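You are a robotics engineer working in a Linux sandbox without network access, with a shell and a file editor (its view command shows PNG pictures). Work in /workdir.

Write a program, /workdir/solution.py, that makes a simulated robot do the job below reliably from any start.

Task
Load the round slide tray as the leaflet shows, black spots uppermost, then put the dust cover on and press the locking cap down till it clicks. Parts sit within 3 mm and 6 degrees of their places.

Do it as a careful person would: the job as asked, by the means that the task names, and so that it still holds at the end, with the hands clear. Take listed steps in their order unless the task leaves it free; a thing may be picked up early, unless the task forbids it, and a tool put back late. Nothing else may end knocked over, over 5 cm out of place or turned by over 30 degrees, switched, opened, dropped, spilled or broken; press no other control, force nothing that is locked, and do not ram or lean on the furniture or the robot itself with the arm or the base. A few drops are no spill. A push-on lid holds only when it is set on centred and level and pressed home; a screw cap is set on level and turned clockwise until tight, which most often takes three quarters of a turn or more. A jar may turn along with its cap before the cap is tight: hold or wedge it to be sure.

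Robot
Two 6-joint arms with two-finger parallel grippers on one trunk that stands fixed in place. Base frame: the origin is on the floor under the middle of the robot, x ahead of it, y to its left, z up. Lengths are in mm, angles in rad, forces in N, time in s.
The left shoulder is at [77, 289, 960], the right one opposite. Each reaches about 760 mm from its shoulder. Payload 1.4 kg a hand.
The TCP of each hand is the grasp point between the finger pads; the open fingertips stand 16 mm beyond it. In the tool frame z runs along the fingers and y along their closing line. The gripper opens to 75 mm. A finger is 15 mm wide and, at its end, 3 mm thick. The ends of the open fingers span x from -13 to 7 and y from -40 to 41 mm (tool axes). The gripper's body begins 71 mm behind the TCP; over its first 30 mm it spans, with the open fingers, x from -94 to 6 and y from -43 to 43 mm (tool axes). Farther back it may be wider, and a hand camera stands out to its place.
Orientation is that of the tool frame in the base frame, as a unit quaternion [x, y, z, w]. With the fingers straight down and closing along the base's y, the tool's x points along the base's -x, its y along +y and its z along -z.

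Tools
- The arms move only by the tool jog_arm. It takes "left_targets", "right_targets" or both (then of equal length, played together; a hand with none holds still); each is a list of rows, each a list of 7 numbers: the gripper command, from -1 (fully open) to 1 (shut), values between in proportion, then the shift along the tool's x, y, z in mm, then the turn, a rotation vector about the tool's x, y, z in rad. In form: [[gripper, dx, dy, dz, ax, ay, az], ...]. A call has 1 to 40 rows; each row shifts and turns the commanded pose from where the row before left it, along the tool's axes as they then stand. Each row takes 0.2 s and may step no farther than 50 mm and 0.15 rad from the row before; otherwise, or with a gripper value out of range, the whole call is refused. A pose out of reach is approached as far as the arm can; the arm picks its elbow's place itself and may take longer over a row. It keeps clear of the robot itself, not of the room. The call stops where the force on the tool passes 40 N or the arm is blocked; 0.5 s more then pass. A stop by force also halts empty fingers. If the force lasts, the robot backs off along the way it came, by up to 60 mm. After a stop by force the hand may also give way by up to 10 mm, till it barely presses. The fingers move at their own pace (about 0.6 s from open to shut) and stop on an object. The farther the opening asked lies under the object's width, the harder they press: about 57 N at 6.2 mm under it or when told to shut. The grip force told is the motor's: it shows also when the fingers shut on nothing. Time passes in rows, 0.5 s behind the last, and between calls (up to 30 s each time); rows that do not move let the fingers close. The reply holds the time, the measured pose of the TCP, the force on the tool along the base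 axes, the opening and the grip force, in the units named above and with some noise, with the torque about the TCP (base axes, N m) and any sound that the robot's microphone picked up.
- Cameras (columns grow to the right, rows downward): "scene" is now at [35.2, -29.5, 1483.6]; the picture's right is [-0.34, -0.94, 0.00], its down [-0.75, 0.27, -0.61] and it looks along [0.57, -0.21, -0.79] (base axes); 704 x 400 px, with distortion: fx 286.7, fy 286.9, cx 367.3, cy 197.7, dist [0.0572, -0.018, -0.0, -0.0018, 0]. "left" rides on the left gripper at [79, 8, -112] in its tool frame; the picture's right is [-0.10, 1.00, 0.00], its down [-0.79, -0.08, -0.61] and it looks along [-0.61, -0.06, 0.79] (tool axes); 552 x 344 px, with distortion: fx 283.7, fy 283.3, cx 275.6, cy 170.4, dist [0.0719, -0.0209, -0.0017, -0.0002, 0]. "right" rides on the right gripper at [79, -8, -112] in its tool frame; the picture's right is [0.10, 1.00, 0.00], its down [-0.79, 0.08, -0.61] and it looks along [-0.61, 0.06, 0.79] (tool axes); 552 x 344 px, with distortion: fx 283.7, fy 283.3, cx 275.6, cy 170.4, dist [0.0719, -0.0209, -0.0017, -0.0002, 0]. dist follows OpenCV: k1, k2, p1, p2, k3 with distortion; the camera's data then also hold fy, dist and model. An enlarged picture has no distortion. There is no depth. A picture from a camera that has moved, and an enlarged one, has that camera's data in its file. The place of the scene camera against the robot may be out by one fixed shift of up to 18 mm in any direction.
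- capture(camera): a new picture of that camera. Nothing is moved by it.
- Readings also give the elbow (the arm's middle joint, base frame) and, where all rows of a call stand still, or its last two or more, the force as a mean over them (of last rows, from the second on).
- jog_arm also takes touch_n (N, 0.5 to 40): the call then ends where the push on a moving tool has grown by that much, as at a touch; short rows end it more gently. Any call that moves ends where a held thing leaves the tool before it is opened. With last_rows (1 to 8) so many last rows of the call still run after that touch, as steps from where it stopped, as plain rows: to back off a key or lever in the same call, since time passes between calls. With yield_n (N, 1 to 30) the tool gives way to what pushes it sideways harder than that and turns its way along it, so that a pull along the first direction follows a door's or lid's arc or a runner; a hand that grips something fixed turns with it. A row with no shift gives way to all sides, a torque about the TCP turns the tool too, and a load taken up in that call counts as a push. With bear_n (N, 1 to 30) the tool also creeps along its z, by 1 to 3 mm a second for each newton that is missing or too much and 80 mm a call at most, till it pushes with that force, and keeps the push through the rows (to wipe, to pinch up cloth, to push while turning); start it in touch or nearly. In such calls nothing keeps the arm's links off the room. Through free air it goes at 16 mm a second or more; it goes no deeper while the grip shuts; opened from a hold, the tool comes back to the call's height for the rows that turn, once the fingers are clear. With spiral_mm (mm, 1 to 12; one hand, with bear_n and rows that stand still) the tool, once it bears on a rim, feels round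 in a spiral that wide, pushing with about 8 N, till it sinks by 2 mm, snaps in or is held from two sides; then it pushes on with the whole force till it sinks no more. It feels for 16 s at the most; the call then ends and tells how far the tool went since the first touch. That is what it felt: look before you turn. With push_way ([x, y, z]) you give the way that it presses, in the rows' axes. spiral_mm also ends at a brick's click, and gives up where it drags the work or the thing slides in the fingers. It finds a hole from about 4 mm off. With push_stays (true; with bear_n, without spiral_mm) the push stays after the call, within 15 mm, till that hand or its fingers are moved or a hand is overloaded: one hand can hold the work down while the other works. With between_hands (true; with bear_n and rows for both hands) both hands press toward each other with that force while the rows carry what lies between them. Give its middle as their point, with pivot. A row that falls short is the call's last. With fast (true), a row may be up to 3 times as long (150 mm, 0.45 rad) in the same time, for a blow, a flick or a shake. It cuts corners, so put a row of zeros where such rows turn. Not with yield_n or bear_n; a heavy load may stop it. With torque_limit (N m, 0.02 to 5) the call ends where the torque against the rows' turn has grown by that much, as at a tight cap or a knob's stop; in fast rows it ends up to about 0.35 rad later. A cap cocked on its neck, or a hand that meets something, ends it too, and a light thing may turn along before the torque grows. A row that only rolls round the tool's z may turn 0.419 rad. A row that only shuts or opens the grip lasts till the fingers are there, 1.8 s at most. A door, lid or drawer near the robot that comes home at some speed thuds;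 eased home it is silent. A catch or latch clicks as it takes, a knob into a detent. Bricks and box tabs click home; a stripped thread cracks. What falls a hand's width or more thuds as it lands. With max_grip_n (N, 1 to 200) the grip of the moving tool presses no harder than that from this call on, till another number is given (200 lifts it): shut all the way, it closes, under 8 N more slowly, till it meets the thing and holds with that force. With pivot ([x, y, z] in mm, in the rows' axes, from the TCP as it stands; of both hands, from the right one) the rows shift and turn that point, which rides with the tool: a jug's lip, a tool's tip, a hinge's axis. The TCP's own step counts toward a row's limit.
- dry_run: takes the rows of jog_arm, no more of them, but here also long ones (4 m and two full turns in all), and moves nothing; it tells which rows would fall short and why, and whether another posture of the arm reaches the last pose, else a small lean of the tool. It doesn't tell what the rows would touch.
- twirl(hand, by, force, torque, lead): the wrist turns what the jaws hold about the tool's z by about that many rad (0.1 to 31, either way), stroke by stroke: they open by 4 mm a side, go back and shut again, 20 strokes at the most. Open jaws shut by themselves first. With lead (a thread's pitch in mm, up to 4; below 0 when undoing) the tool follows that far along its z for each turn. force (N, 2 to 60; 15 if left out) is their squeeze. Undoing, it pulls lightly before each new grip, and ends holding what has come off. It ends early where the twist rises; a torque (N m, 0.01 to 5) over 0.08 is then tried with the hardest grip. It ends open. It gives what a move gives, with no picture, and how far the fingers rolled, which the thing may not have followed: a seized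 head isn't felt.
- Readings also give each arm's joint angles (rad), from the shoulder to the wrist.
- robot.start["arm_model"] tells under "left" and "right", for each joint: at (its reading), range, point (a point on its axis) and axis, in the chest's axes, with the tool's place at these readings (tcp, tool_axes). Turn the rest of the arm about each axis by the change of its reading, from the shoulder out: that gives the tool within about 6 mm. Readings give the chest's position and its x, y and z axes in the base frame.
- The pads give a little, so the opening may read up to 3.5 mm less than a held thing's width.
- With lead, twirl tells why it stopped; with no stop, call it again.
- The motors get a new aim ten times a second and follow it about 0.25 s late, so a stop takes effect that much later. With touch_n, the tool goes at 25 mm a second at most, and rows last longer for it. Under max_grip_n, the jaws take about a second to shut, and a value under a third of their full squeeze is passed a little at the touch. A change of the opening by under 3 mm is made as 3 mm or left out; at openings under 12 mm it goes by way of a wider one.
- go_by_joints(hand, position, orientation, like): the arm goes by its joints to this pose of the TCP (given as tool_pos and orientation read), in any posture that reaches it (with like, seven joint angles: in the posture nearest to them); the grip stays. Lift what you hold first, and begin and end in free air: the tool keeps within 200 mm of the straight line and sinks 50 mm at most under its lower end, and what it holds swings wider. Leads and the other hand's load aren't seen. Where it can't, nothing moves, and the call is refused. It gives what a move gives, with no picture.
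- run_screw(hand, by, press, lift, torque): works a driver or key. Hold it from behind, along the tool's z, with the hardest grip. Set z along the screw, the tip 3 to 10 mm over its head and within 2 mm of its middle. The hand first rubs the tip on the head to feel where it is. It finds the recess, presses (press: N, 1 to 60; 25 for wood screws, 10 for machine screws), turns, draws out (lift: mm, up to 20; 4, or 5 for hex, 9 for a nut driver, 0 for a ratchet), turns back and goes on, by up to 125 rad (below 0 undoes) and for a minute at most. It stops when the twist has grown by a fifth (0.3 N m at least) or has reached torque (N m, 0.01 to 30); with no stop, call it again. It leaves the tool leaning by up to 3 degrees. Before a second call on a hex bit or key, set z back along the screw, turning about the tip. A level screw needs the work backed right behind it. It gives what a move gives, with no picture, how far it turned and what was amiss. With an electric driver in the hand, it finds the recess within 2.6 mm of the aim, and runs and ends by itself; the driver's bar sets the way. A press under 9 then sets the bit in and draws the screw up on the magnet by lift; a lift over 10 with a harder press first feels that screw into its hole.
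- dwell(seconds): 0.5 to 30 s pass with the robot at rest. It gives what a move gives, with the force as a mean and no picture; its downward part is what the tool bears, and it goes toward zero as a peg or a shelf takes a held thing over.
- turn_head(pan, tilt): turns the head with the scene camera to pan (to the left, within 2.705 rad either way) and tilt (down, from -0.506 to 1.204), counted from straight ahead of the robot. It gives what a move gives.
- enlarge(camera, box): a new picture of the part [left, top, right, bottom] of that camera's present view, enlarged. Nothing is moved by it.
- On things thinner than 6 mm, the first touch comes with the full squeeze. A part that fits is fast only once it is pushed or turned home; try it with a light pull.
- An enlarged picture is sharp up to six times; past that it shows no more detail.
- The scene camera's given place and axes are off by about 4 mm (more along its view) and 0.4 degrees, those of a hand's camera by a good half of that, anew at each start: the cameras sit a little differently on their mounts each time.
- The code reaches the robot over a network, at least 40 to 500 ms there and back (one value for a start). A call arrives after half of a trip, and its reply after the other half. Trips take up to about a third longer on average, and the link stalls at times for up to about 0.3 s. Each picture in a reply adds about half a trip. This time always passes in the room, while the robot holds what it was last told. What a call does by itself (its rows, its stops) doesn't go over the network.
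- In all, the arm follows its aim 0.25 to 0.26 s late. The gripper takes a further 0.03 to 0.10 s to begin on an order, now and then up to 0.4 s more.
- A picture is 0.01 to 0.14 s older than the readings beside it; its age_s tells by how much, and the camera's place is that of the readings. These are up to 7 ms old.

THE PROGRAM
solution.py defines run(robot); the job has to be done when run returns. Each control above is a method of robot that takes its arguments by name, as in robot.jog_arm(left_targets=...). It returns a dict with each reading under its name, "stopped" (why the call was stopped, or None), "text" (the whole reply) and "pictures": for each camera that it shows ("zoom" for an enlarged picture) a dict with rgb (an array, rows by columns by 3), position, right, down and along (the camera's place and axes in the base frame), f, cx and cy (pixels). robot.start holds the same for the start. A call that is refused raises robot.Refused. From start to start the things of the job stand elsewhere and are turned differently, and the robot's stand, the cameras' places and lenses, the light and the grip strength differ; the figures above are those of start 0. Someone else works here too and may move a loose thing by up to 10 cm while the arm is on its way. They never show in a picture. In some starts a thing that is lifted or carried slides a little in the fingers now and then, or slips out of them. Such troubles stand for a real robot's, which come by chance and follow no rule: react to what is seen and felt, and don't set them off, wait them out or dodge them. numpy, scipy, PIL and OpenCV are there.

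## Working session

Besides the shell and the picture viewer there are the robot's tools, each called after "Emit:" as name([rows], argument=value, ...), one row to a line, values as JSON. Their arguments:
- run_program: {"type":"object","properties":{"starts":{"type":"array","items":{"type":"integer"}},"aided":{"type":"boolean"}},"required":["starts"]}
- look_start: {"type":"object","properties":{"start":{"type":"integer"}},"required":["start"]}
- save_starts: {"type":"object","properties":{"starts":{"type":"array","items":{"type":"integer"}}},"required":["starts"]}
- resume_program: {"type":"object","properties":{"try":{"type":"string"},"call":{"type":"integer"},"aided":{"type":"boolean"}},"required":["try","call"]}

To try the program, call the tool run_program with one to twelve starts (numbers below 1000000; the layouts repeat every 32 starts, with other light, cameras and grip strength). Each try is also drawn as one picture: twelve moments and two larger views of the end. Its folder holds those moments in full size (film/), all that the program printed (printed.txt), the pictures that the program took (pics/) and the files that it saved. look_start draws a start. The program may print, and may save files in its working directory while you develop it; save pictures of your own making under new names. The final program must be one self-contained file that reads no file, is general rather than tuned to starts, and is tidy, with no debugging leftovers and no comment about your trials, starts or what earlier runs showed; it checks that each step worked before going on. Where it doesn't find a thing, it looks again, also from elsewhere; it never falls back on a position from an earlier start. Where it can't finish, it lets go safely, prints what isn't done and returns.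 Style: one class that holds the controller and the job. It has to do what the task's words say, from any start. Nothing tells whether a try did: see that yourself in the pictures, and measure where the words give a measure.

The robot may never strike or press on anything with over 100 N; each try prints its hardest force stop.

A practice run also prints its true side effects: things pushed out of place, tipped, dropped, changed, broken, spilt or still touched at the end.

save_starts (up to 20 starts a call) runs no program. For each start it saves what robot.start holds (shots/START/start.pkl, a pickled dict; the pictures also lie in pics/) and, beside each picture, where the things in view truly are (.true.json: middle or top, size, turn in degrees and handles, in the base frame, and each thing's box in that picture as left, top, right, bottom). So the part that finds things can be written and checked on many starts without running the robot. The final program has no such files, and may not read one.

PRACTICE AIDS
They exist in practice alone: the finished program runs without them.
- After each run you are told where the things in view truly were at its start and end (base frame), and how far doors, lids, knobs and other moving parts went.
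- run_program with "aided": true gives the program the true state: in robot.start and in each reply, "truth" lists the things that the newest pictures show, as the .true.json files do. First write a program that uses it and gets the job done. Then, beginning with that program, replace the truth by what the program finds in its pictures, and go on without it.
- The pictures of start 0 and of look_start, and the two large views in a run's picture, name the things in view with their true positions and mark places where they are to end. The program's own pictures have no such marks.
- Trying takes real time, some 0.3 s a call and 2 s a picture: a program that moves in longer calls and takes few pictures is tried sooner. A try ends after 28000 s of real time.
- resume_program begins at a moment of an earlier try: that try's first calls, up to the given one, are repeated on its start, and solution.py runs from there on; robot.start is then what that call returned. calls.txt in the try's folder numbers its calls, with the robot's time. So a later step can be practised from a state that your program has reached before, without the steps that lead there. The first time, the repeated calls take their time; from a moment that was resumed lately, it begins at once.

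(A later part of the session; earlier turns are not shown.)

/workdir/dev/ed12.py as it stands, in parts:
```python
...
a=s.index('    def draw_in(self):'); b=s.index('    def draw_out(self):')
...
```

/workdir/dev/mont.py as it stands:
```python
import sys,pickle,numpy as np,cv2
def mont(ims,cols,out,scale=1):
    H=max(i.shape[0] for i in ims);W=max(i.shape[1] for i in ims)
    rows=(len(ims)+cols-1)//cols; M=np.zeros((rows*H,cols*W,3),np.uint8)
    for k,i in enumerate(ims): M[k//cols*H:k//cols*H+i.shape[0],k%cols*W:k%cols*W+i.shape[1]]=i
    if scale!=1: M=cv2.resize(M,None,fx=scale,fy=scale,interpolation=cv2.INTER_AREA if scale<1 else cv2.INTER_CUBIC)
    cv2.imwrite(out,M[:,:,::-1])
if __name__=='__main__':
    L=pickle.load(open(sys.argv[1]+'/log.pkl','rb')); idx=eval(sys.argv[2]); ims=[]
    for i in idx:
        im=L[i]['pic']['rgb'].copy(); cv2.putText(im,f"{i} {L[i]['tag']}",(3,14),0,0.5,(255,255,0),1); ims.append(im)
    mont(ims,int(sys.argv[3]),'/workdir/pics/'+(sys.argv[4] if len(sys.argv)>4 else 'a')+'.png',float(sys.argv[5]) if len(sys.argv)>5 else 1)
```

View /workdir/runs/095_start601726/film.png

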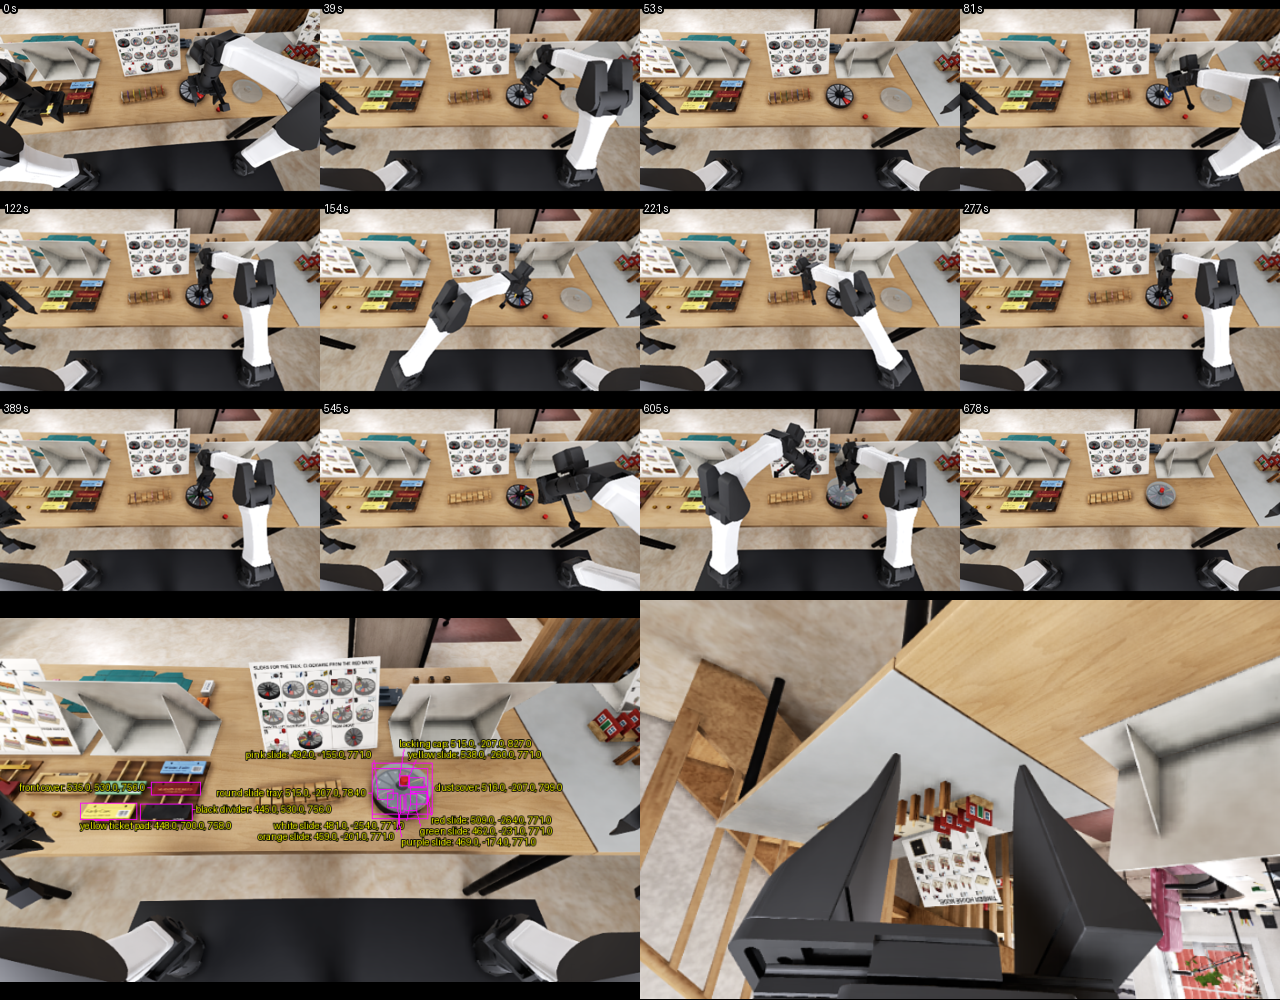

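Emit:
run_program(starts=[858039,562124,946038,364169,127598,896852,427432,34674,332971,783544,43930], aided=false)

```text
start 858039: the program ran to its end; ended at 551 s after 363 calls; force stops 0; side effects: none; picture: runs/096_start858039/film.png
truly, at the start (base frame, mm): round slide tray middle [506.0, -15.0, 784.0], turned -124.0 degrees; blue slide middle [496.0, 265.0, 771.0], turned -78.0 degrees; yellow slide middle [473.0, 371.0, 771.0], turned -78.0 degrees; red slide middle [511.0, 195.0, 771.0], turned -78.0 degrees; white slide middle [458.0, 441.0, 771.0], turned -78.0 degrees; green slide middle [480.0, 336.0, 771.0], turned -78.0 degrees; orange slide middle [503.0, 230.0, 771.0], turned -78.0 degrees; purple slide middle [465.0, 406.0, 771.0], turned -78.0 degrees; pink slide middle [488.0, 301.0, 771.0], turned -78.0 degrees; dust cover middle [521.0, -283.0, 757.0], turned -76.0 degrees; locking cap middle [360.0, -178.0, 750.0], turned 97.0 degrees; black divider middle [445.0, 730.0, 756.0], turned -90.0 degrees; slide sorter middle [484.0, 318.0, 751.0], turned -78.0 degrees; front cover middle [535.0, 730.0, 756.0], turned -90.0 degrees
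truly, at the end (base frame, mm): round slide tray middle [501.0, -16.0, 784.0], turned 54.0 degrees; blue slide middle [548.0, -49.0, 771.0], turned 54.0 degrees; yellow slide middle [525.0, -68.0, 771.0], turned 24.0 degrees; red slide middle [495.0, -72.0, 771.0], turned -6.0 degrees; white slide middle [468.0, -62.0, 771.0], turned -36.0 degrees; green slide middle [450.0, -38.0, 771.0], turned -66.0 degrees; orange slide middle [445.0, -10.0, 771.0], turned -96.0 degrees; purple slide middle [455.0, 18.0, 771.0], turned -126.0 degrees; pink slide middle [478.0, 37.0, 771.0], turned -156.0 degrees; dust cover middle [502.0, -15.0, 799.0], turned -45.0 degrees; locking cap middle [501.0, -16.0, 827.0], turned 108.0 degrees
The tray is loaded, covered and locked.

start 562124: the program ran to its end; ended at 609 s after 394 calls; force stops 0; side effects: none; picture: runs/096_start562124/film.png
truly, at the start (base frame, mm): round slide tray middle [525.0, -131.0, 784.0], turned -33.0 degrees; blue slide middle [587.0, 110.0, 771.0], turned -62.0 degrees; yellow slide middle [536.0, 205.0, 771.0], turned -62.0 degrees; red slide middle [621.0, 47.0, 771.0], turned -62.0 degrees; white slide middle [501.0, 269.0, 771.0], turned -62.0 degrees; green slide middle [553.0, 173.0, 771.0], turned -62.0 degrees; orange slide middle [604.0, 78.0, 771.0], turned -62.0 degrees; purple slide middle [518.0, 237.0, 771.0], turned -62.0 degrees; pink slide middle [570.0, 142.0, 771.0], turned -62.0 degrees; dust cover middle [492.0, -486.0, 757.0], turned 0.0 degrees; locking cap middle [439.0, -326.0, 750.0], turned 106.0 degrees; black divider middle [445.0, 630.0, 756.0], turned -90.0 degrees; front cover middle [535.0, 630.0, 756.0], turned -90.0 degrees;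 ribbed board middle [535.0, 715.0, 747.0], turned -90.0 degrees; yellow ticket pad middle [448.0, 800.0, 758.0], turned -90.0 degrees; blue ticket pad middle [622.0, 630.0, 758.0], turned -90.0 degrees
truly, at the end (base frame, mm): round slide tray middle [524.0, -132.0, 784.0], turned 64.0 degrees; blue slide middle [575.0, -157.0, 771.0], turned 64.0 degrees; yellow slide middle [555.0, -179.0, 771.0], turned 33.0 degrees; red slide middle [527.0, -188.0, 771.0], turned 4.0 degrees; white slide middle [499.0, -182.0, 771.0], turned -26.0 degrees; green slide middle [477.0, -163.0, 771.0], turned -56.0 degrees; orange slide middle [466.0, -136.0, 771.0], turned -86.0 degrees; purple slide middle [473.0, -107.0, 771.0], turned -117.0 degrees; pink slide middle [492.0, -84.0, 771.0], turned -147.0 degrees; dust cover middle [525.0, -131.0, 799.0], turned 43.0 degrees; locking cap middle [524.0, -132.0, 827.0], turned 131.0 degrees; black divider middle [445.0, 630.0, 756.0], turned -90.0 degrees
The tray is loaded, covered and locked.

start 946038: the program ran to its end; ended at 650 s after 386 calls; force stops 0; side effects: none; picture: runs/096_start946038/film.png
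truly, at the start (base frame, mm): round slide tray middle [484.0, -143.0, 784.0], turned -157.0 degrees; blue slide middle [562.0, 110.0, 771.0], turned -81.0 degrees; yellow slide middle [546.0, 217.0, 771.0], turned -81.0 degrees; red slide middle [573.0, 39.0, 771.0], turned -81.0 degrees; white slide middle [535.0, 288.0, 771.0], turned -81.0 degrees; green slide middle [551.0, 181.0, 771.0], turned -81.0 degrees; orange slide middle [567.0, 75.0, 771.0], turned -81.0 degrees; purple slide middle [540.0, 253.0, 771.0], turned -81.0 degrees; pink slide middle [556.0, 146.0, 771.0], turned -81.0 degrees; dust cover middle [491.0, -481.0, 757.0], turned -109.0 degrees; locking cap middle [550.0, -289.0, 750.0], turned 94.0 degrees; black divider middle [445.0, 580.0, 756.0], turned -90.0 degrees; front cover middle [535.0, 580.0, 756.0], turned -90.0 degrees; yellow ticket pad middle [448.0, 750.0, 758.0], turned -90.0 degrees; slide sorter middle [554.0, 164.0, 751.0], turned -81.0 degrees; ribbed board middle [535.0, 665.0, 747.0], turned -90.0 degrees
truly, at the end (base frame, mm): round slide tray middle [419.0, -78.0, 784.0], turned 102.0 degrees; blue slide middle [475.0, -66.0, 771.0], turned 102.0 degrees; yellow slide middle [473.0, -95.0, 771.0], turned 72.0 degrees; red slide middle [457.0, -120.0, 771.0], turned 42.0 degrees; white slide middle [431.0, -133.0, 771.0], turned 12.0 degrees; green slide middle [401.0, -133.0, 771.0], turned -18.0 degrees; orange slide middle [377.0, -116.0, 771.0], turned -48.0 degrees; purple slide middle [364.0, -90.0, 771.0], turned -78.0 degrees; pink slide middle [365.0, -61.0, 771.0], turned -108.0 degrees; dust cover middle [420.0, -78.0, 799.0], turned -54.0 degrees; locking cap middle [419.0, -78.0, 827.0], turned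 125.0 degrees; black divider middle [445.0, 580.0, 756.0], turned -90.0 degrees
Mishap: the tray is not where it was.
The tray is loaded, covered and locked.

start 364169: the program ran to its end; ended at 747 s after 375 calls; force stops 0; side effects: none; picture: runs/096_start364169/film.png
truly, at the start (base frame, mm): round slide tray middle [553.0, -170.0, 784.0], turned -100.0 degrees; blue slide middle [513.0, 117.0, 771.0], turned -110.0 degrees; yellow slide middle [550.0, 218.0, 771.0], turned -110.0 degrees; red slide middle [487.0, 50.0, 771.0], turned -110.0 degrees; white slide middle [575.0, 286.0, 771.0], turned -110.0 degrees; green slide middle [538.0, 185.0, 771.0], turned -110.0 degrees; orange slide middle [500.0, 83.0, 771.0], turned -110.0 degrees; purple slide middle [563.0, 252.0, 771.0], turned -110.0 degrees; pink slide middle [525.0, 151.0, 771.0], turned -110.0 degrees; dust cover middle [525.0, -546.0, 757.0], turned -24.0 degrees; locking cap middle [419.0, -319.0, 750.0], turned -9.0 degrees; black divider middle [445.0, 580.0, 756.0], turned -90.0 degrees; front cover middle [535.0, 580.0, 756.0], turned -90.0 degrees; yellow ticket pad middle [448.0, 750.0, 758.0], turned -90.0 degrees; ribbed board middle [535.0, 665.0, 747.0], turned -90.0 degrees; slide sorter middle [531.0, 168.0, 751.0], turned -110.0 degrees
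truly, at the end (base frame, mm): round slide tray middle [548.0, -174.0, 784.0], turned 54.0 degrees; blue slide middle [595.0, -207.0, 771.0], turned 54.0 degrees; yellow slide middle [572.0, -226.0, 771.0], turned 24.0 degrees; red slide middle [543.0, -231.0, 771.0], turned -6.0 degrees; white slide middle [515.0, -220.0, 771.0], turned -36.0 degrees; green slide middle [497.0, -198.0, 771.0], turned -66.0 degrees; orange slide middle [492.0, -169.0, 771.0], turned -96.0 degrees; purple slide middle [502.0, -142.0, 771.0], turned -126.0 degrees; pink slide middle [525.0, -122.0, 771.0], turned -156.0 degrees; dust cover middle [549.0, -174.0, 799.0], turned 19.0 degrees; locking cap middle [548.0, -174.0, 827.0], turned 8.0 degrees; black divider middle [445.0, 580.0, 756.0], turned -90.0 degrees
The tray is loaded, covered and locked.

start 127598: the program ran to its end; ended at 643 s after 375 calls; force stops 0; side effects: none; picture: runs/096_start127598/film.png
truly, at the start (base frame, mm): round slide tray middle [471.0, -101.0, 784.0], turned 129.0 degrees; blue slide middle [475.0, 227.0, 771.0], turned -119.0 degrees; yellow slide middle [527.0, 322.0, 771.0], turned -119.0 degrees; red slide middle [440.0, 164.0, 771.0], turned -119.0 degrees; white slide middle [562.0, 385.0, 771.0], turned -119.0 degrees; green slide middle [509.0, 290.0, 771.0], turned -119.0 degrees; orange slide middle [457.0, 196.0, 771.0], turned -119.0 degrees; purple slide middle [544.0, 353.0, 771.0], turned -119.0 degrees; pink slide middle [492.0, 259.0, 771.0], turned -119.0 degrees; dust cover middle [484.0, -376.0, 757.0], turned 50.0 degrees; locking cap middle [316.0, -305.0, 750.0], turned 169.0 degrees; black divider middle [395.0, 680.0, 756.0],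 turned -90.0 degrees; front cover middle [485.0, 680.0, 756.0], turned -90.0 degrees
truly, at the end (base frame, mm): round slide tray middle [471.0, -96.0, 784.0], turned 36.0 degrees; blue slide middle [504.0, -142.0, 771.0], turned 36.0 degrees; yellow slide middle [477.0, -153.0, 771.0], turned 6.0 degrees; red slide middle [448.0, -148.0, 771.0], turned -24.0 degrees; white slide middle [425.0, -129.0, 771.0], turned -54.0 degrees; green slide middle [415.0, -102.0, 771.0], turned -84.0 degrees; orange slide middle [420.0, -73.0, 771.0], turned -114.0 degrees; purple slide middle [439.0, -50.0, 771.0], turned -144.0 degrees; pink slide middle [466.0, -40.0, 771.0], turned -175.0 degrees; dust cover middle [472.0, -96.0, 799.0], turned 86.0 degrees; locking cap middle [471.0, -96.0, 827.0], turned -164.0 degrees; black divider middle [395.0, 680.0, 756.0], turned -90.0 degrees
The tray is loaded, covered and locked.

start 896852: the program ran to its end; ended at 745 s after 368 calls; force stops 0; side effects: none; picture: runs/096_start896852/film.png
truly, at the start (base frame, mm): round slide tray middle [509.0, -148.0, 784.0], turned -84.0 degrees; blue slide middle [545.0, 99.0, 771.0], turned -90.0 degrees; yellow slide middle [545.0, 207.0, 771.0], turned -90.0 degrees; red slide middle [545.0, 27.0, 771.0], turned -90.0 degrees; white slide middle [545.0, 279.0, 771.0], turned -90.0 degrees; green slide middle [545.0, 171.0, 771.0], turned -90.0 degrees; orange slide middle [545.0, 63.0, 771.0], turned -90.0 degrees; purple slide middle [545.0, 243.0, 771.0], turned -90.0 degrees; pink slide middle [545.0, 135.0, 771.0], turned -90.0 degrees; dust cover middle [443.0, -449.0, 757.0], turned -59.0 degrees; locking cap middle [320.0, -142.0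, 750.0], turned -12.0 degrees; black divider middle [395.0, 580.0, 756.0], turned -90.0 degrees; front cover middle [485.0, 580.0, 756.0], turned -90.0 degrees; ribbed board middle [485.0, 665.0, 747.0], turned -90.0 degrees; yellow ticket pad middle [398.0, 750.0, 758.0], turned -90.0 degrees; blue ticket pad middle [572.0, 580.0, 758.0], turned -90.0 degrees
truly, at the end (base frame, mm): round slide tray middle [509.0, -152.0, 784.0], turned 65.0 degrees; blue slide middle [561.0, -176.0, 771.0], turned 65.0 degrees; yellow slide middle [541.0, -198.0, 771.0], turned 35.0 degrees; red slide middle [514.0, -208.0, 771.0], turned 5.0 degrees; white slide middle [485.0, -204.0, 771.0], turned -25.0 degrees; green slide middle [462.0, -184.0, 771.0], turned -55.0 degrees; orange slide middle [452.0, -157.0, 771.0], turned -85.0 degrees; purple slide middle [456.0, -128.0, 771.0], turned -115.0 degrees; pink slide middle [476.0, -105.0, 771.0], turned -145.0 degrees; dust cover middle [509.0, -152.0, 799.0], turned -19.0 degrees; locking cap middle [509.0, -152.0, 827.0], turned -26.0 degrees; black divider middle [395.0, 580.0, 756.0], turned -90.0 degrees; front cover middle [485.0, 580.0, 756.0], turned -90.0 degrees; yellow ticket pad middle [398.0, 750.0, 758.0], turned -90.0 degrees
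The tray is loaded, covered and locked.

start 427432: the program ran to its end; ended at 693 s after 363 calls; force stops 0; side effects: none; picture: runs/096_start427432/film.png
truly, at the start (base frame, mm): round slide tray middle [481.0, -162.0, 784.0], turned -115.0 degrees; blue slide middle [516.0, 85.0, 771.0], turned -64.0 degrees; yellow slide middle [469.0, 182.0, 771.0], turned -64.0 degrees; red slide middle [547.0, 20.0, 771.0], turned -64.0 degrees; white slide middle [438.0, 247.0, 771.0], turned -64.0 degrees; green slide middle [485.0, 150.0, 771.0], turned -64.0 degrees; orange slide middle [531.0, 52.0, 771.0], turned -64.0 degrees; purple slide middle [453.0, 215.0, 771.0], turned -64.0 degrees; pink slide middle [500.0, 117.0, 771.0], turned -64.0 degrees; dust cover middle [483.0, -491.0, 757.0], turned -124.0 degrees; locking cap middle [630.0, -49.0, 750.0], turned -180.0 degrees; slide sorter middle [492.0, 133.0, 751.0], turned -64.0 degrees
truly, at the end (base frame, mm): round slide tray middle [474.0, -158.0, 784.0], turned 169.0 degrees; blue slide middle [485.0, -102.0, 771.0], turned 169.0 degrees; yellow slide middle [512.0, -115.0, 771.0], turned 139.0 degrees; red slide middle [528.0, -139.0, 771.0], turned 109.0 degrees; white slide middle [530.0, -168.0, 771.0], turned 79.0 degrees; green slide middle [517.0, -196.0, 771.0], turned 49.0 degrees; orange slide middle [493.0, -212.0, 771.0], turned 19.0 degrees; purple slide middle [464.0, -214.0, 771.0], turned -12.0 degrees; pink slide middle [437.0, -201.0, 771.0], turned -41.0 degrees; dust cover middle [475.0, -158.0, 799.0], turned -81.0 degrees; locking cap middle [474.0, -158.0, 827.0], turned -155.0 degrees; black divider middle [444.0, 630.0, 756.0], turned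 -90.0 degrees
The tray is loaded, covered and locked.

start 34674: the program ran to its end; ended at 650 s after 409 calls; force stops 0; side effects: none; picture: runs/096_start34674/film.png
truly, at the start (base frame, mm): round slide tray middle [497.0, -11.0, 784.0], turned 109.0 degrees; blue slide middle [437.0, 214.0, 771.0], turned -79.0 degrees; yellow slide middle [416.0, 320.0, 771.0], turned -79.0 degrees; red slide middle [450.0, 144.0, 771.0], turned -79.0 degrees; white slide middle [402.0, 391.0, 771.0], turned -79.0 degrees; green slide middle [423.0, 285.0, 771.0], turned -79.0 degrees; orange slide middle [443.0, 179.0, 771.0], turned -79.0 degrees; purple slide middle [409.0, 356.0, 771.0], turned -79.0 degrees; pink slide middle [430.0, 250.0, 771.0], turned -79.0 degrees; dust cover middle [512.0, -288.0, 757.0], turned 86.0 degrees; locking cap middle [377.0, -238.0, 750.0], turned -162.0 degrees; black divider middle [445.0, 730.0, 756.0], turned -90.0 degrees; slide sorter middle [426.0, 267.0, 751.0], turned -79.0 degrees; front cover middle [535.0, 730.0, 756.0], turned -90.0 degrees
truly, at the end (base frame, mm): round slide tray middle [495.0, -14.0, 784.0], turned 113.0 degrees; blue slide middle [547.0, 8.0, 771.0], turned 113.0 degrees; yellow slide middle [551.0, -21.0, 771.0], turned 84.0 degrees; red slide middle [540.0, -48.0, 771.0], turned 53.0 degrees; white slide middle [518.0, -66.0, 771.0], turned 23.0 degrees; green slide middle [489.0, -71.0, 771.0], turned -7.0 degrees; orange slide middle [462.0, -60.0, 771.0], turned -37.0 degrees; purple slide middle [443.0, -37.0, 771.0], turned -67.0 degrees; pink slide middle [439.0, -8.0, 771.0], turned -97.0 degrees; dust cover middle [496.0, -14.0, 799.0], turned 117.0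 degrees; locking cap middle [495.0, -14.0, 827.0], turned -139.0 degrees; slide sorter middle [426.0, 268.0, 751.0], turned -79.0 degrees
The tray is loaded, covered and locked.

start 332971: the program ran to its end; ended at 797 s after 434 calls; force stops 0; side effects: none; picture: runs/096_start332971/film.png
truly, at the start (base frame, mm): round slide tray middle [547.0, -133.0, 784.0], turned 90.0 degrees; blue slide middle [571.0, 175.0, 771.0], turned -91.0 degrees; yellow slide middle [573.0, 283.0, 771.0], turned -91.0 degrees; red slide middle [570.0, 103.0, 771.0], turned -91.0 degrees; white slide middle [575.0, 355.0, 771.0], turned -91.0 degrees; green slide middle [573.0, 247.0, 771.0], turned -91.0 degrees; orange slide middle [571.0, 139.0, 771.0], turned -91.0 degrees; purple slide middle [574.0, 319.0, 771.0], turned -91.0 degrees; pink slide middle [572.0, 211.0, 771.0], turned -91.0 degrees; dust cover middle [532.0, -352.0, 757.0], turned -90.0 degrees; locking cap middle [396.0, -307.0, 750.0], turned -176.0 degrees; black divider middle [445.0, 630.0, 756.0], turned -90.0 degrees; front cover middle [535.0, 630.0, 756.0], turned -90.0 degrees; yellow ticket pad middle [448.0, 800.0, 758.0], turned -90.0 degrees; ribbed board middle [535.0, 715.0, 747.0], turned -90.0 degrees
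truly, at the end (base frame, mm): round slide tray middle [545.0, -136.0, 784.0], turned 88.0 degrees; blue slide middle [601.0, -138.0, 771.0], turned 88.0 degrees; yellow slide middle [593.0, -166.0, 771.0], turned 58.0 degrees; red slide middle [571.0, -186.0, 771.0], turned 28.0 degrees; white slide middle [543.0, -193.0, 771.0], turned -2.0 degrees; green slide middle [515.0, -184.0, 771.0], turned -32.0 degrees; orange slide middle [495.0, -162.0, 771.0], turned -62.0 degrees; purple slide middle [489.0, -133.0, 771.0], turned -92.0 degrees; pink slide middle [497.0, -105.0, 771.0], turned -122.0 degrees; dust cover middle [546.0, -136.0, 799.0], turned -66.0 degrees; locking cap middle [545.0, -136.0, 827.0], turned -156.0 degrees; black divider middle [445.0, 630.0, 756.0], turned -90.0 degrees
The tray is loaded, covered and locked.

start 783544: the program ran to its end; ended at 631 s after 351 calls; force stops 0; side effects: none; picture: runs/096_start783544/film.png
truly, at the start (base frame, mm): round slide tray middle [430.0, -143.0, 784.0], turned -146.0 degrees; blue slide middle [491.0, 117.0, 771.0], turned -85.0 degrees; yellow slide middle [481.0, 224.0, 771.0], turned -85.0 degrees; red slide middle [497.0, 45.0, 771.0], turned -85.0 degrees; white slide middle [474.0, 296.0, 771.0], turned -85.0 degrees; green slide middle [484.0, 188.0, 771.0], turned -85.0 degrees; orange slide middle [494.0, 81.0, 771.0], turned -85.0 degrees; purple slide middle [478.0, 260.0, 771.0], turned -85.0 degrees; pink slide middle [488.0, 152.0, 771.0], turned -85.0 degrees; dust cover middle [410.0, -463.0, 757.0], turned 82.0 degrees; locking cap middle [474.0, -315.0, 750.0], turned -80.0 degrees; black divider middle [344.0, 630.0, 756.0], turned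 -90.0 degrees; front cover middle [435.0, 630.0, 756.0], turned -90.0 degrees; slide sorter middle [486.0, 170.0, 751.0], turned -85.0 degrees; blue ticket pad middle [522.0, 630.0, 758.0], turned -90.0 degrees; ribbed board middle [435.0, 715.0, 747.0], turned -90.0 degrees
truly, at the end (base frame, mm): round slide tray middle [426.0, -140.0, 784.0], turned 40.0 degrees; blue slide middle [462.0, -183.0, 771.0], turned 40.0 degrees; yellow slide middle [435.0, -196.0, 771.0], turned 10.0 degrees; red slide middle [407.0, -193.0, 771.0], turned -20.0 degrees; white slide middle [382.0, -176.0, 771.0], turned -50.0 degrees; green slide middle [369.0, -150.0, 771.0], turned -80.0 degrees; orange slide middle [373.0, -120.0, 771.0], turned -110.0 degrees; purple slide middle [389.0, -96.0, 771.0], turned -140.0 degrees; pink slide middle [416.0, -84.0, 771.0], turned -170.0 degrees; dust cover middle [426.0, -139.0, 799.0], turned 131.0 degrees; locking cap middle [426.0, -140.0, 827.0], turned -54.0 degrees; black divider middle [344.0, 630.0, 756.0], turned -90.0 degrees; front cover middle [435.0, 630.0, 756.0], turned -90.0 degrees
The tray is loaded, covered and locked.

start 43930: the program ran to its end; ended at 657 s after 419 calls; force stops 0; side effects: none; picture: runs/096_start43930/film.png
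truly, at the start (base frame, mm): round slide tray middle [503.0, -142.0, 784.0], turned -1.0 degrees; blue slide middle [507.0, 69.0, 771.0], turned -82.0 degrees; yellow slide middle [493.0, 176.0, 771.0], turned -82.0 degrees; red slide middle [516.0, -2.0, 771.0], turned -82.0 degrees; white slide middle [483.0, 248.0, 771.0], turned -82.0 degrees; green slide middle [497.0, 141.0, 771.0], turned -82.0 degrees; orange slide middle [512.0, 34.0, 771.0], turned -82.0 degrees; purple slide middle [488.0, 212.0, 771.0], turned -82.0 degrees; pink slide middle [502.0, 105.0, 771.0], turned -82.0 degrees; dust cover middle [489.0, -398.0, 757.0], turned 51.0 degrees; locking cap middle [383.0, -28.0, 750.0], turned 176.0 degrees; slide sorter middle [500.0, 123.0, 751.0], turned -82.0 degrees; slide leaflet middle [707.0, 192.0, 873.0], turned -87.0 degrees
truly, at the end (base frame, mm): round slide tray middle [501.0, -141.0, 784.0], turned 62.0 degrees; blue slide middle [551.0, -168.0, 771.0], turned 62.0 degrees; yellow slide middle [530.0, -189.0, 771.0], turned 32.0 degrees; red slide middle [503.0, -197.0, 771.0], turned 2.0 degrees; white slide middle [474.0, -191.0, 771.0], turned -28.0 degrees; green slide middle [452.0, -170.0, 771.0], turned -58.0 degrees; orange slide middle [444.0, -142.0, 771.0], turned -88.0 degrees; purple slide middle [451.0, -114.0, 771.0], turned -118.0 degrees; pink slide middle [471.0, -93.0, 771.0], turned -148.0 degrees; dust cover middle [501.0, -141.0, 799.0], turned 86.0 degrees; locking cap middle [501.0, -141.0, 827.0], turned 156.0 degrees; black divider middle [445.0, 630.0, 756.0], turned -90.0 degrees
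The tray is loaded, covered and locked.
```

View /workdir/runs/096_start946038/film.png

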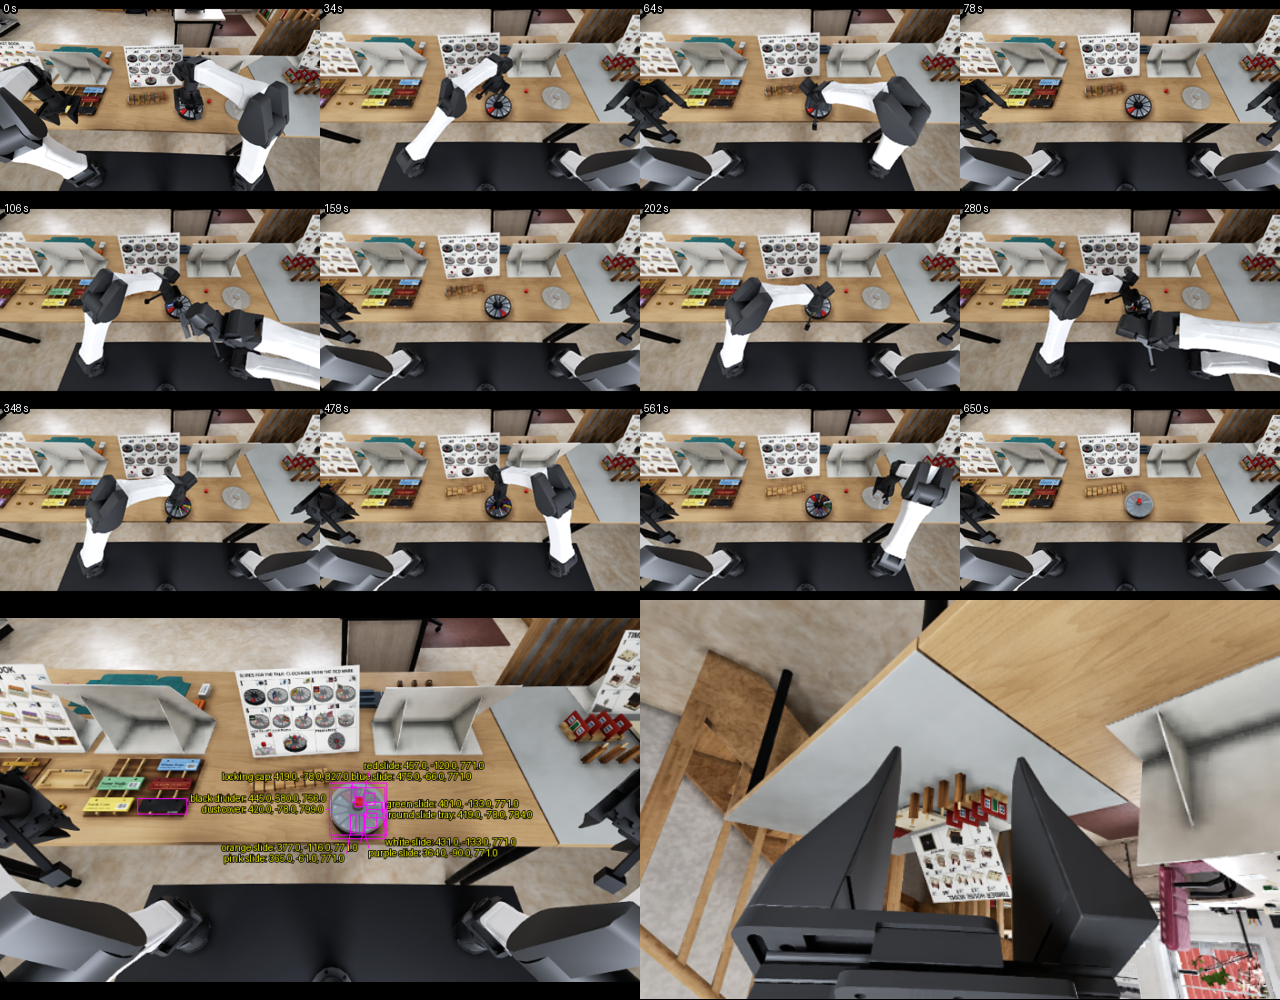

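```bash
cd /workdir; for d in 096_start946038 094_start841520 095_start600103; do echo "== $d"; ls runs/$d; head -40 runs/$d/calls.txt | cut -c1-170; ls runs/$d/pics | grep png | head -30 | tr '\n' ' '; echo; done; cat dev/mp.py; grep -n "not where it was\|was moved" solution.py
```

```text
== 096_start946038
calls.txt
film
film.png
pics
printed.txt
solution.py
1 3.5 s jog_arm
2 7.7 s jog_arm
3 8.9 s turn_head
4 9.1 s capture
5 9.5 s enlarge
6 15.8 s jog_arm
7 15.9 s capture
8 17.3 s jog_arm
9 19.6 s jog_arm
10 26.1 s jog_arm
11 27.2 s turn_head
12 27.4 s capture
13 27.8 s enlarge
14 34.4 s jog_arm
15 34.5 s capture
16 37.9 s jog_arm
17 38.1 s capture
18 43.4 s jog_arm
19 43.5 s capture
20 50.4 s jog_arm
21 54.9 s jog_arm
22 55.1 s capture
23 58.1 s jog_arm
24 58.3 s capture
25 63.5 s jog_arm
26 63.7 s capture
27 68.8 s jog_arm
28 70.0 s turn_head
29 70.1 s capture
30 70.5 s enlarge
31 71.8 s turn_head
32 72.0 s capture
33 72.8 s enlarge
34 74.4 s turn_head
35 74.6 s capture
36 74.9 s enlarge
37 76.3 s turn_head
38 76.5 s capture
39 76.8 s enlarge
40 78.1 s turn_head
000_left.png 000_right.png 000_scene.png 005_scene.png 006_zoom.png 009_left.png 015_scene.png 016_zoom.png 019_left.png 021_left.png 024_left.png 028_right.png 031_right.png 034_right.png 038_scene.png 039_zoom.png 041_scene.png 042_zoom.png 044_scene.png 045_zoom.png 047_scene.png 048_zoom.png 050_scene.png 054_left.png 060_left.png 064_left.png 069_zoom.png 070_left.png 076_left.png 079_left.png 
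== 094_start841520
calls.txt
film
film.png
pics
printed.txt
solution.py
1 3.4 s jog_arm
2 7.7 s jog_arm
3 8.9 s turn_head
4 9.0 s capture
5 9.4 s enlarge
6 16.3 s jog_arm
7 16.4 s capture
8 17.6 s jog_arm
9 19.8 s jog_arm
10 27.1 s jog_arm
11 28.2 s turn_head
12 28.3 s capture
13 28.6 s enlarge
14 35.3 s jog_arm
15 35.4 s capture
16 38.4 s jog_arm
17 38.5 s capture
18 42.8 s jog_arm
19 42.9 s enlarge
20 49.7 s jog_arm
21 53.5 s jog_arm
22 53.7 s capture
23 57.2 s jog_arm
24 57.3 s capture
25 62.5 s jog_arm
26 62.6 s capture
27 66.8 s jog_arm
28 67.9 s turn_head
29 68.0 s capture
30 68.3 s enlarge
31 69.6 s turn_head
32 69.7 s capture
33 70.5 s enlarge
34 72.1 s turn_head
35 72.2 s capture
36 72.5 s enlarge
37 73.8 s turn_head
38 73.9 s capture
39 74.2 s enlarge
40 75.4 s turn_head
000_left.png 000_right.png 000_scene.png 005_scene.png 006_zoom.png 009_left.png 015_scene.png 016_zoom.png 019_left.png 021_left.png 024_zoom.png 028_right.png 031_right.png 034_right.png 038_scene.png 039_zoom.png 041_scene.png 042_zoom.png 044_scene.png 045_zoom.png 047_scene.png 048_zoom.png 050_scene.png 054_right.png 075_right.png 080_left.png 087_left.png 091_left.png 096_zoom.png 097_left.png 
== 095_start600103
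calls.txt
film
film.png
pics
printed.txt
solution.py
1 3.5 s jog_arm
2 7.6 s jog_arm
3 9.0 s turn_head
4 9.3 s capture
5 9.7 s enlarge
6 15.7 s jog_arm
7 16.0 s capture
8 17.4 s jog_arm
9 19.8 s jog_arm
10 26.4 s jog_arm
11 27.6 s turn_head
12 27.8 s capture
13 28.2 s enlarge
14 34.7 s jog_arm
15 34.9 s capture
16 38.2 s jog_arm
17 38.4 s capture
18 42.8 s jog_arm
19 43.0 s enlarge
20 49.3 s jog_arm
21 53.9 s jog_arm
22 54.2 s capture
23 57.6 s jog_arm
24 57.8 s capture
25 63.1 s jog_arm
26 63.4 s capture
27 68.3 s jog_arm
28 69.6 s turn_head
29 69.8 s capture
30 70.2 s enlarge
31 71.7 s turn_head
32 71.9 s capture
33 72.7 s enlarge
34 74.4 s turn_head
35 74.6 s capture
36 75.0 s enlarge
37 76.4 s turn_head
38 76.7 s capture
39 77.1 s enlarge
40 78.5 s turn_head
000_left.png 000_right.png 000_scene.png 005_scene.png 006_zoom.png 009_left.png 015_scene.png 016_zoom.png 019_left.png 021_left.png 024_zoom.png 028_right.png 031_right.png 034_right.png 038_scene.png 039_zoom.png 041_scene.png 042_zoom.png 044_scene.png 045_zoom.png 047_scene.png 048_zoom.png 050_scene.png 054_right.png 060_right.png 064_right.png 069_zoom.png 070_right.png 079_right.png 083_right.png 
import sys,cv2,glob
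from mont import mont
d=sys.argv[1]; ims=[]
for n in sys.argv[3:]:
    f=glob.glob(f'/workdir/runs/{d}/pics/{n}_*.png')[0]; im=cv2.imread(f)[:,:,::-1].copy(); im=cv2.resize(im,(552,int(552*im.shape[0]/im.shape[1]))); cv2.putText(im,f.split('/')[-1],(3,14),0,0.5,(255,255,0),1); ims.append(im)
mont(ims,int(sys.argv[2]),'/workdir/pics/a.png')
1001:            raise InterruptedError(f"the {name_of(missing)} is not where it was")
1003:            raise InterruptedError(f"the {things[0]} was moved")
1550:            raise InterruptedError("the tray was moved")
```

```bash
cd /workdir/dev; python3 - <<'E'
import cv2,glob
from mont import mont
ims=[]
for d in ['096_start946038','094_start841520','095_start600103']:
    for n in ['005','009','015']:
        f=glob.glob(f'/workdir/runs/{d}/pics/{n}_*.png')[0]
        im=cv2.imread(f)[:,:,::-1].copy(); im=cv2.resize(im,(552,330))
        cv2.putText(im,d[9:]+' '+f.split('/')[-1],(3,14),0,0.5,(255,255,0),1); ims.append(im)
mont(ims,3,'/workdir/pics/a.png')
E
cd /workdir; cmp solution.py runs/096_start946038/solution.py && echo same; python3 -m py_compile solution.py && echo compiles; grep -n "open(\|pickle\|truth\|\.load(" solution.py | head; grep -c "^class " solution.py
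```

```text
same
compiles
1
```

View /workdir/pics/a.png

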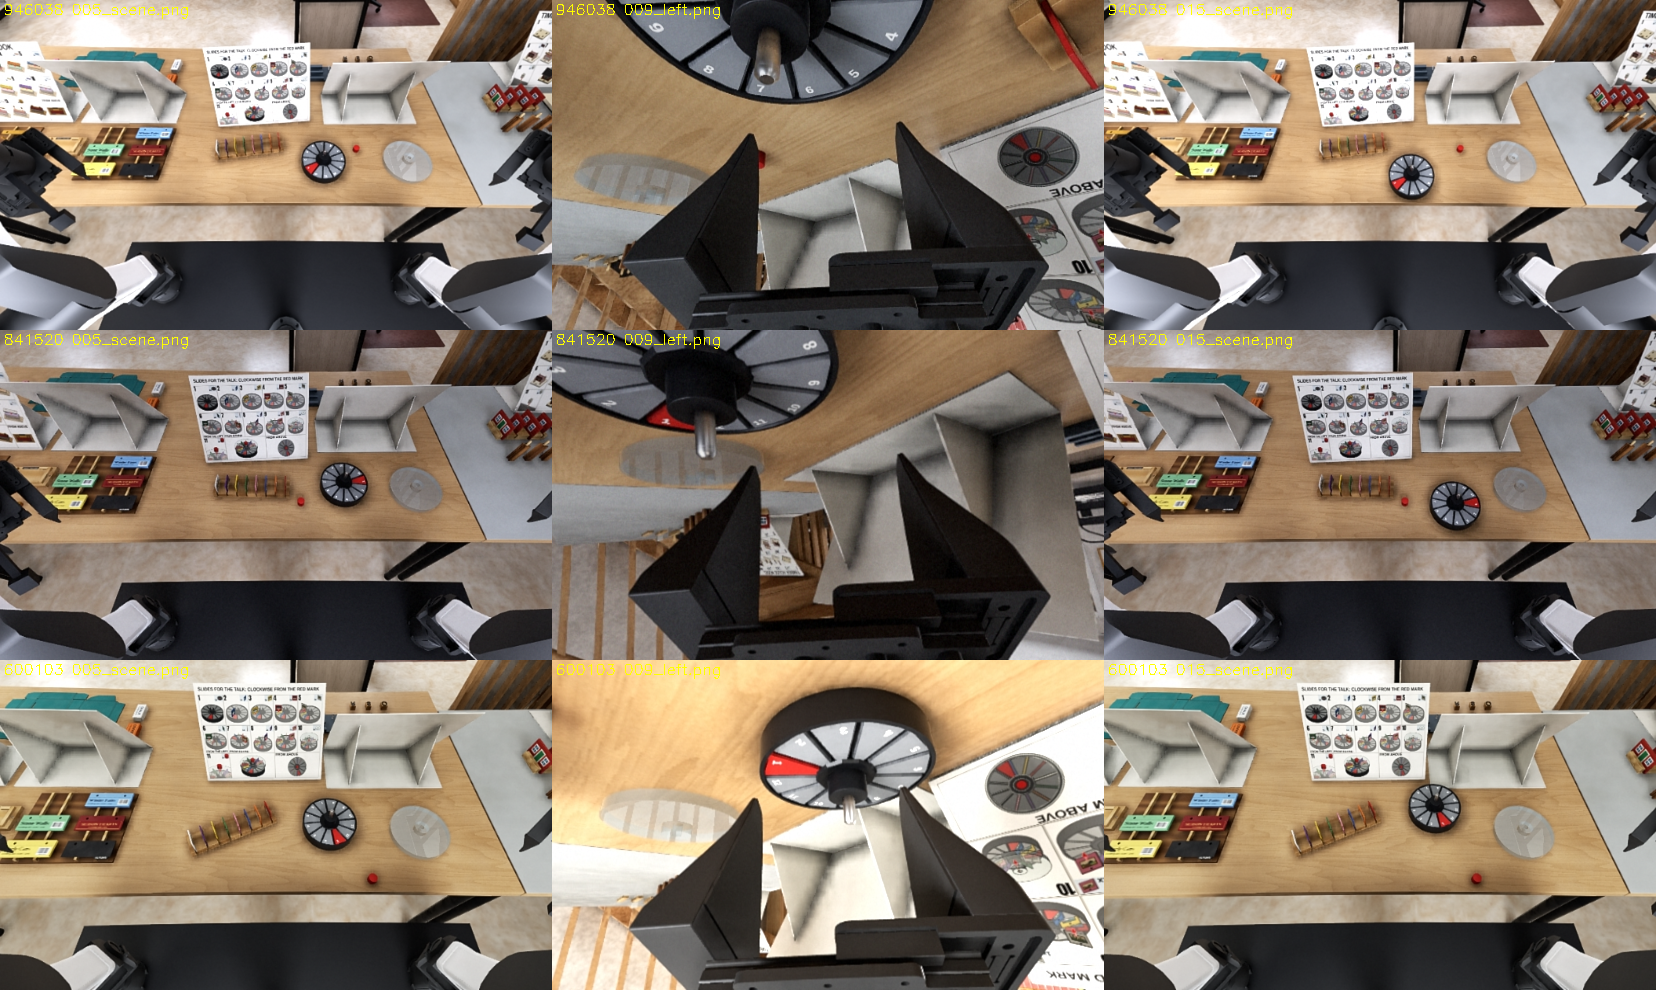

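```bash
cd /workdir; grep -H "Mishap" runs/09[456]_*/printed.txt; echo; cat runs/09[456]_*/printed.txt | sort | uniq -c; for d in runs/09[456]_*; do cmp -s solution.py $d/solution.py || echo "differs $d"; done; ls -d runs/09[456]_* | wc -l
```

```text
runs/094_start841520/printed.txt:Mishap: the tray is not where it was.
runs/094_start957701/printed.txt:Mishap: the cover was moved.
runs/094_start957701/printed.txt:Mishap: the cover slipped out of the right hand.
runs/095_start483201/printed.txt:Mishap: the cover slipped out of the right hand.
runs/095_start600103/printed.txt:Mishap: the tray was moved.
runs/095_start601726/printed.txt:Mishap: the cover slipped out of the right hand.
runs/096_start946038/printed.txt:Mishap: the tray is not where it was.

      3 Mishap: the cover slipped out of the right hand.
      1 Mishap: the cover was moved.
      2 Mishap: the tray is not where it was.
      1 Mishap: the tray was moved.
     33 The tray is loaded, covered and locked.
33
```

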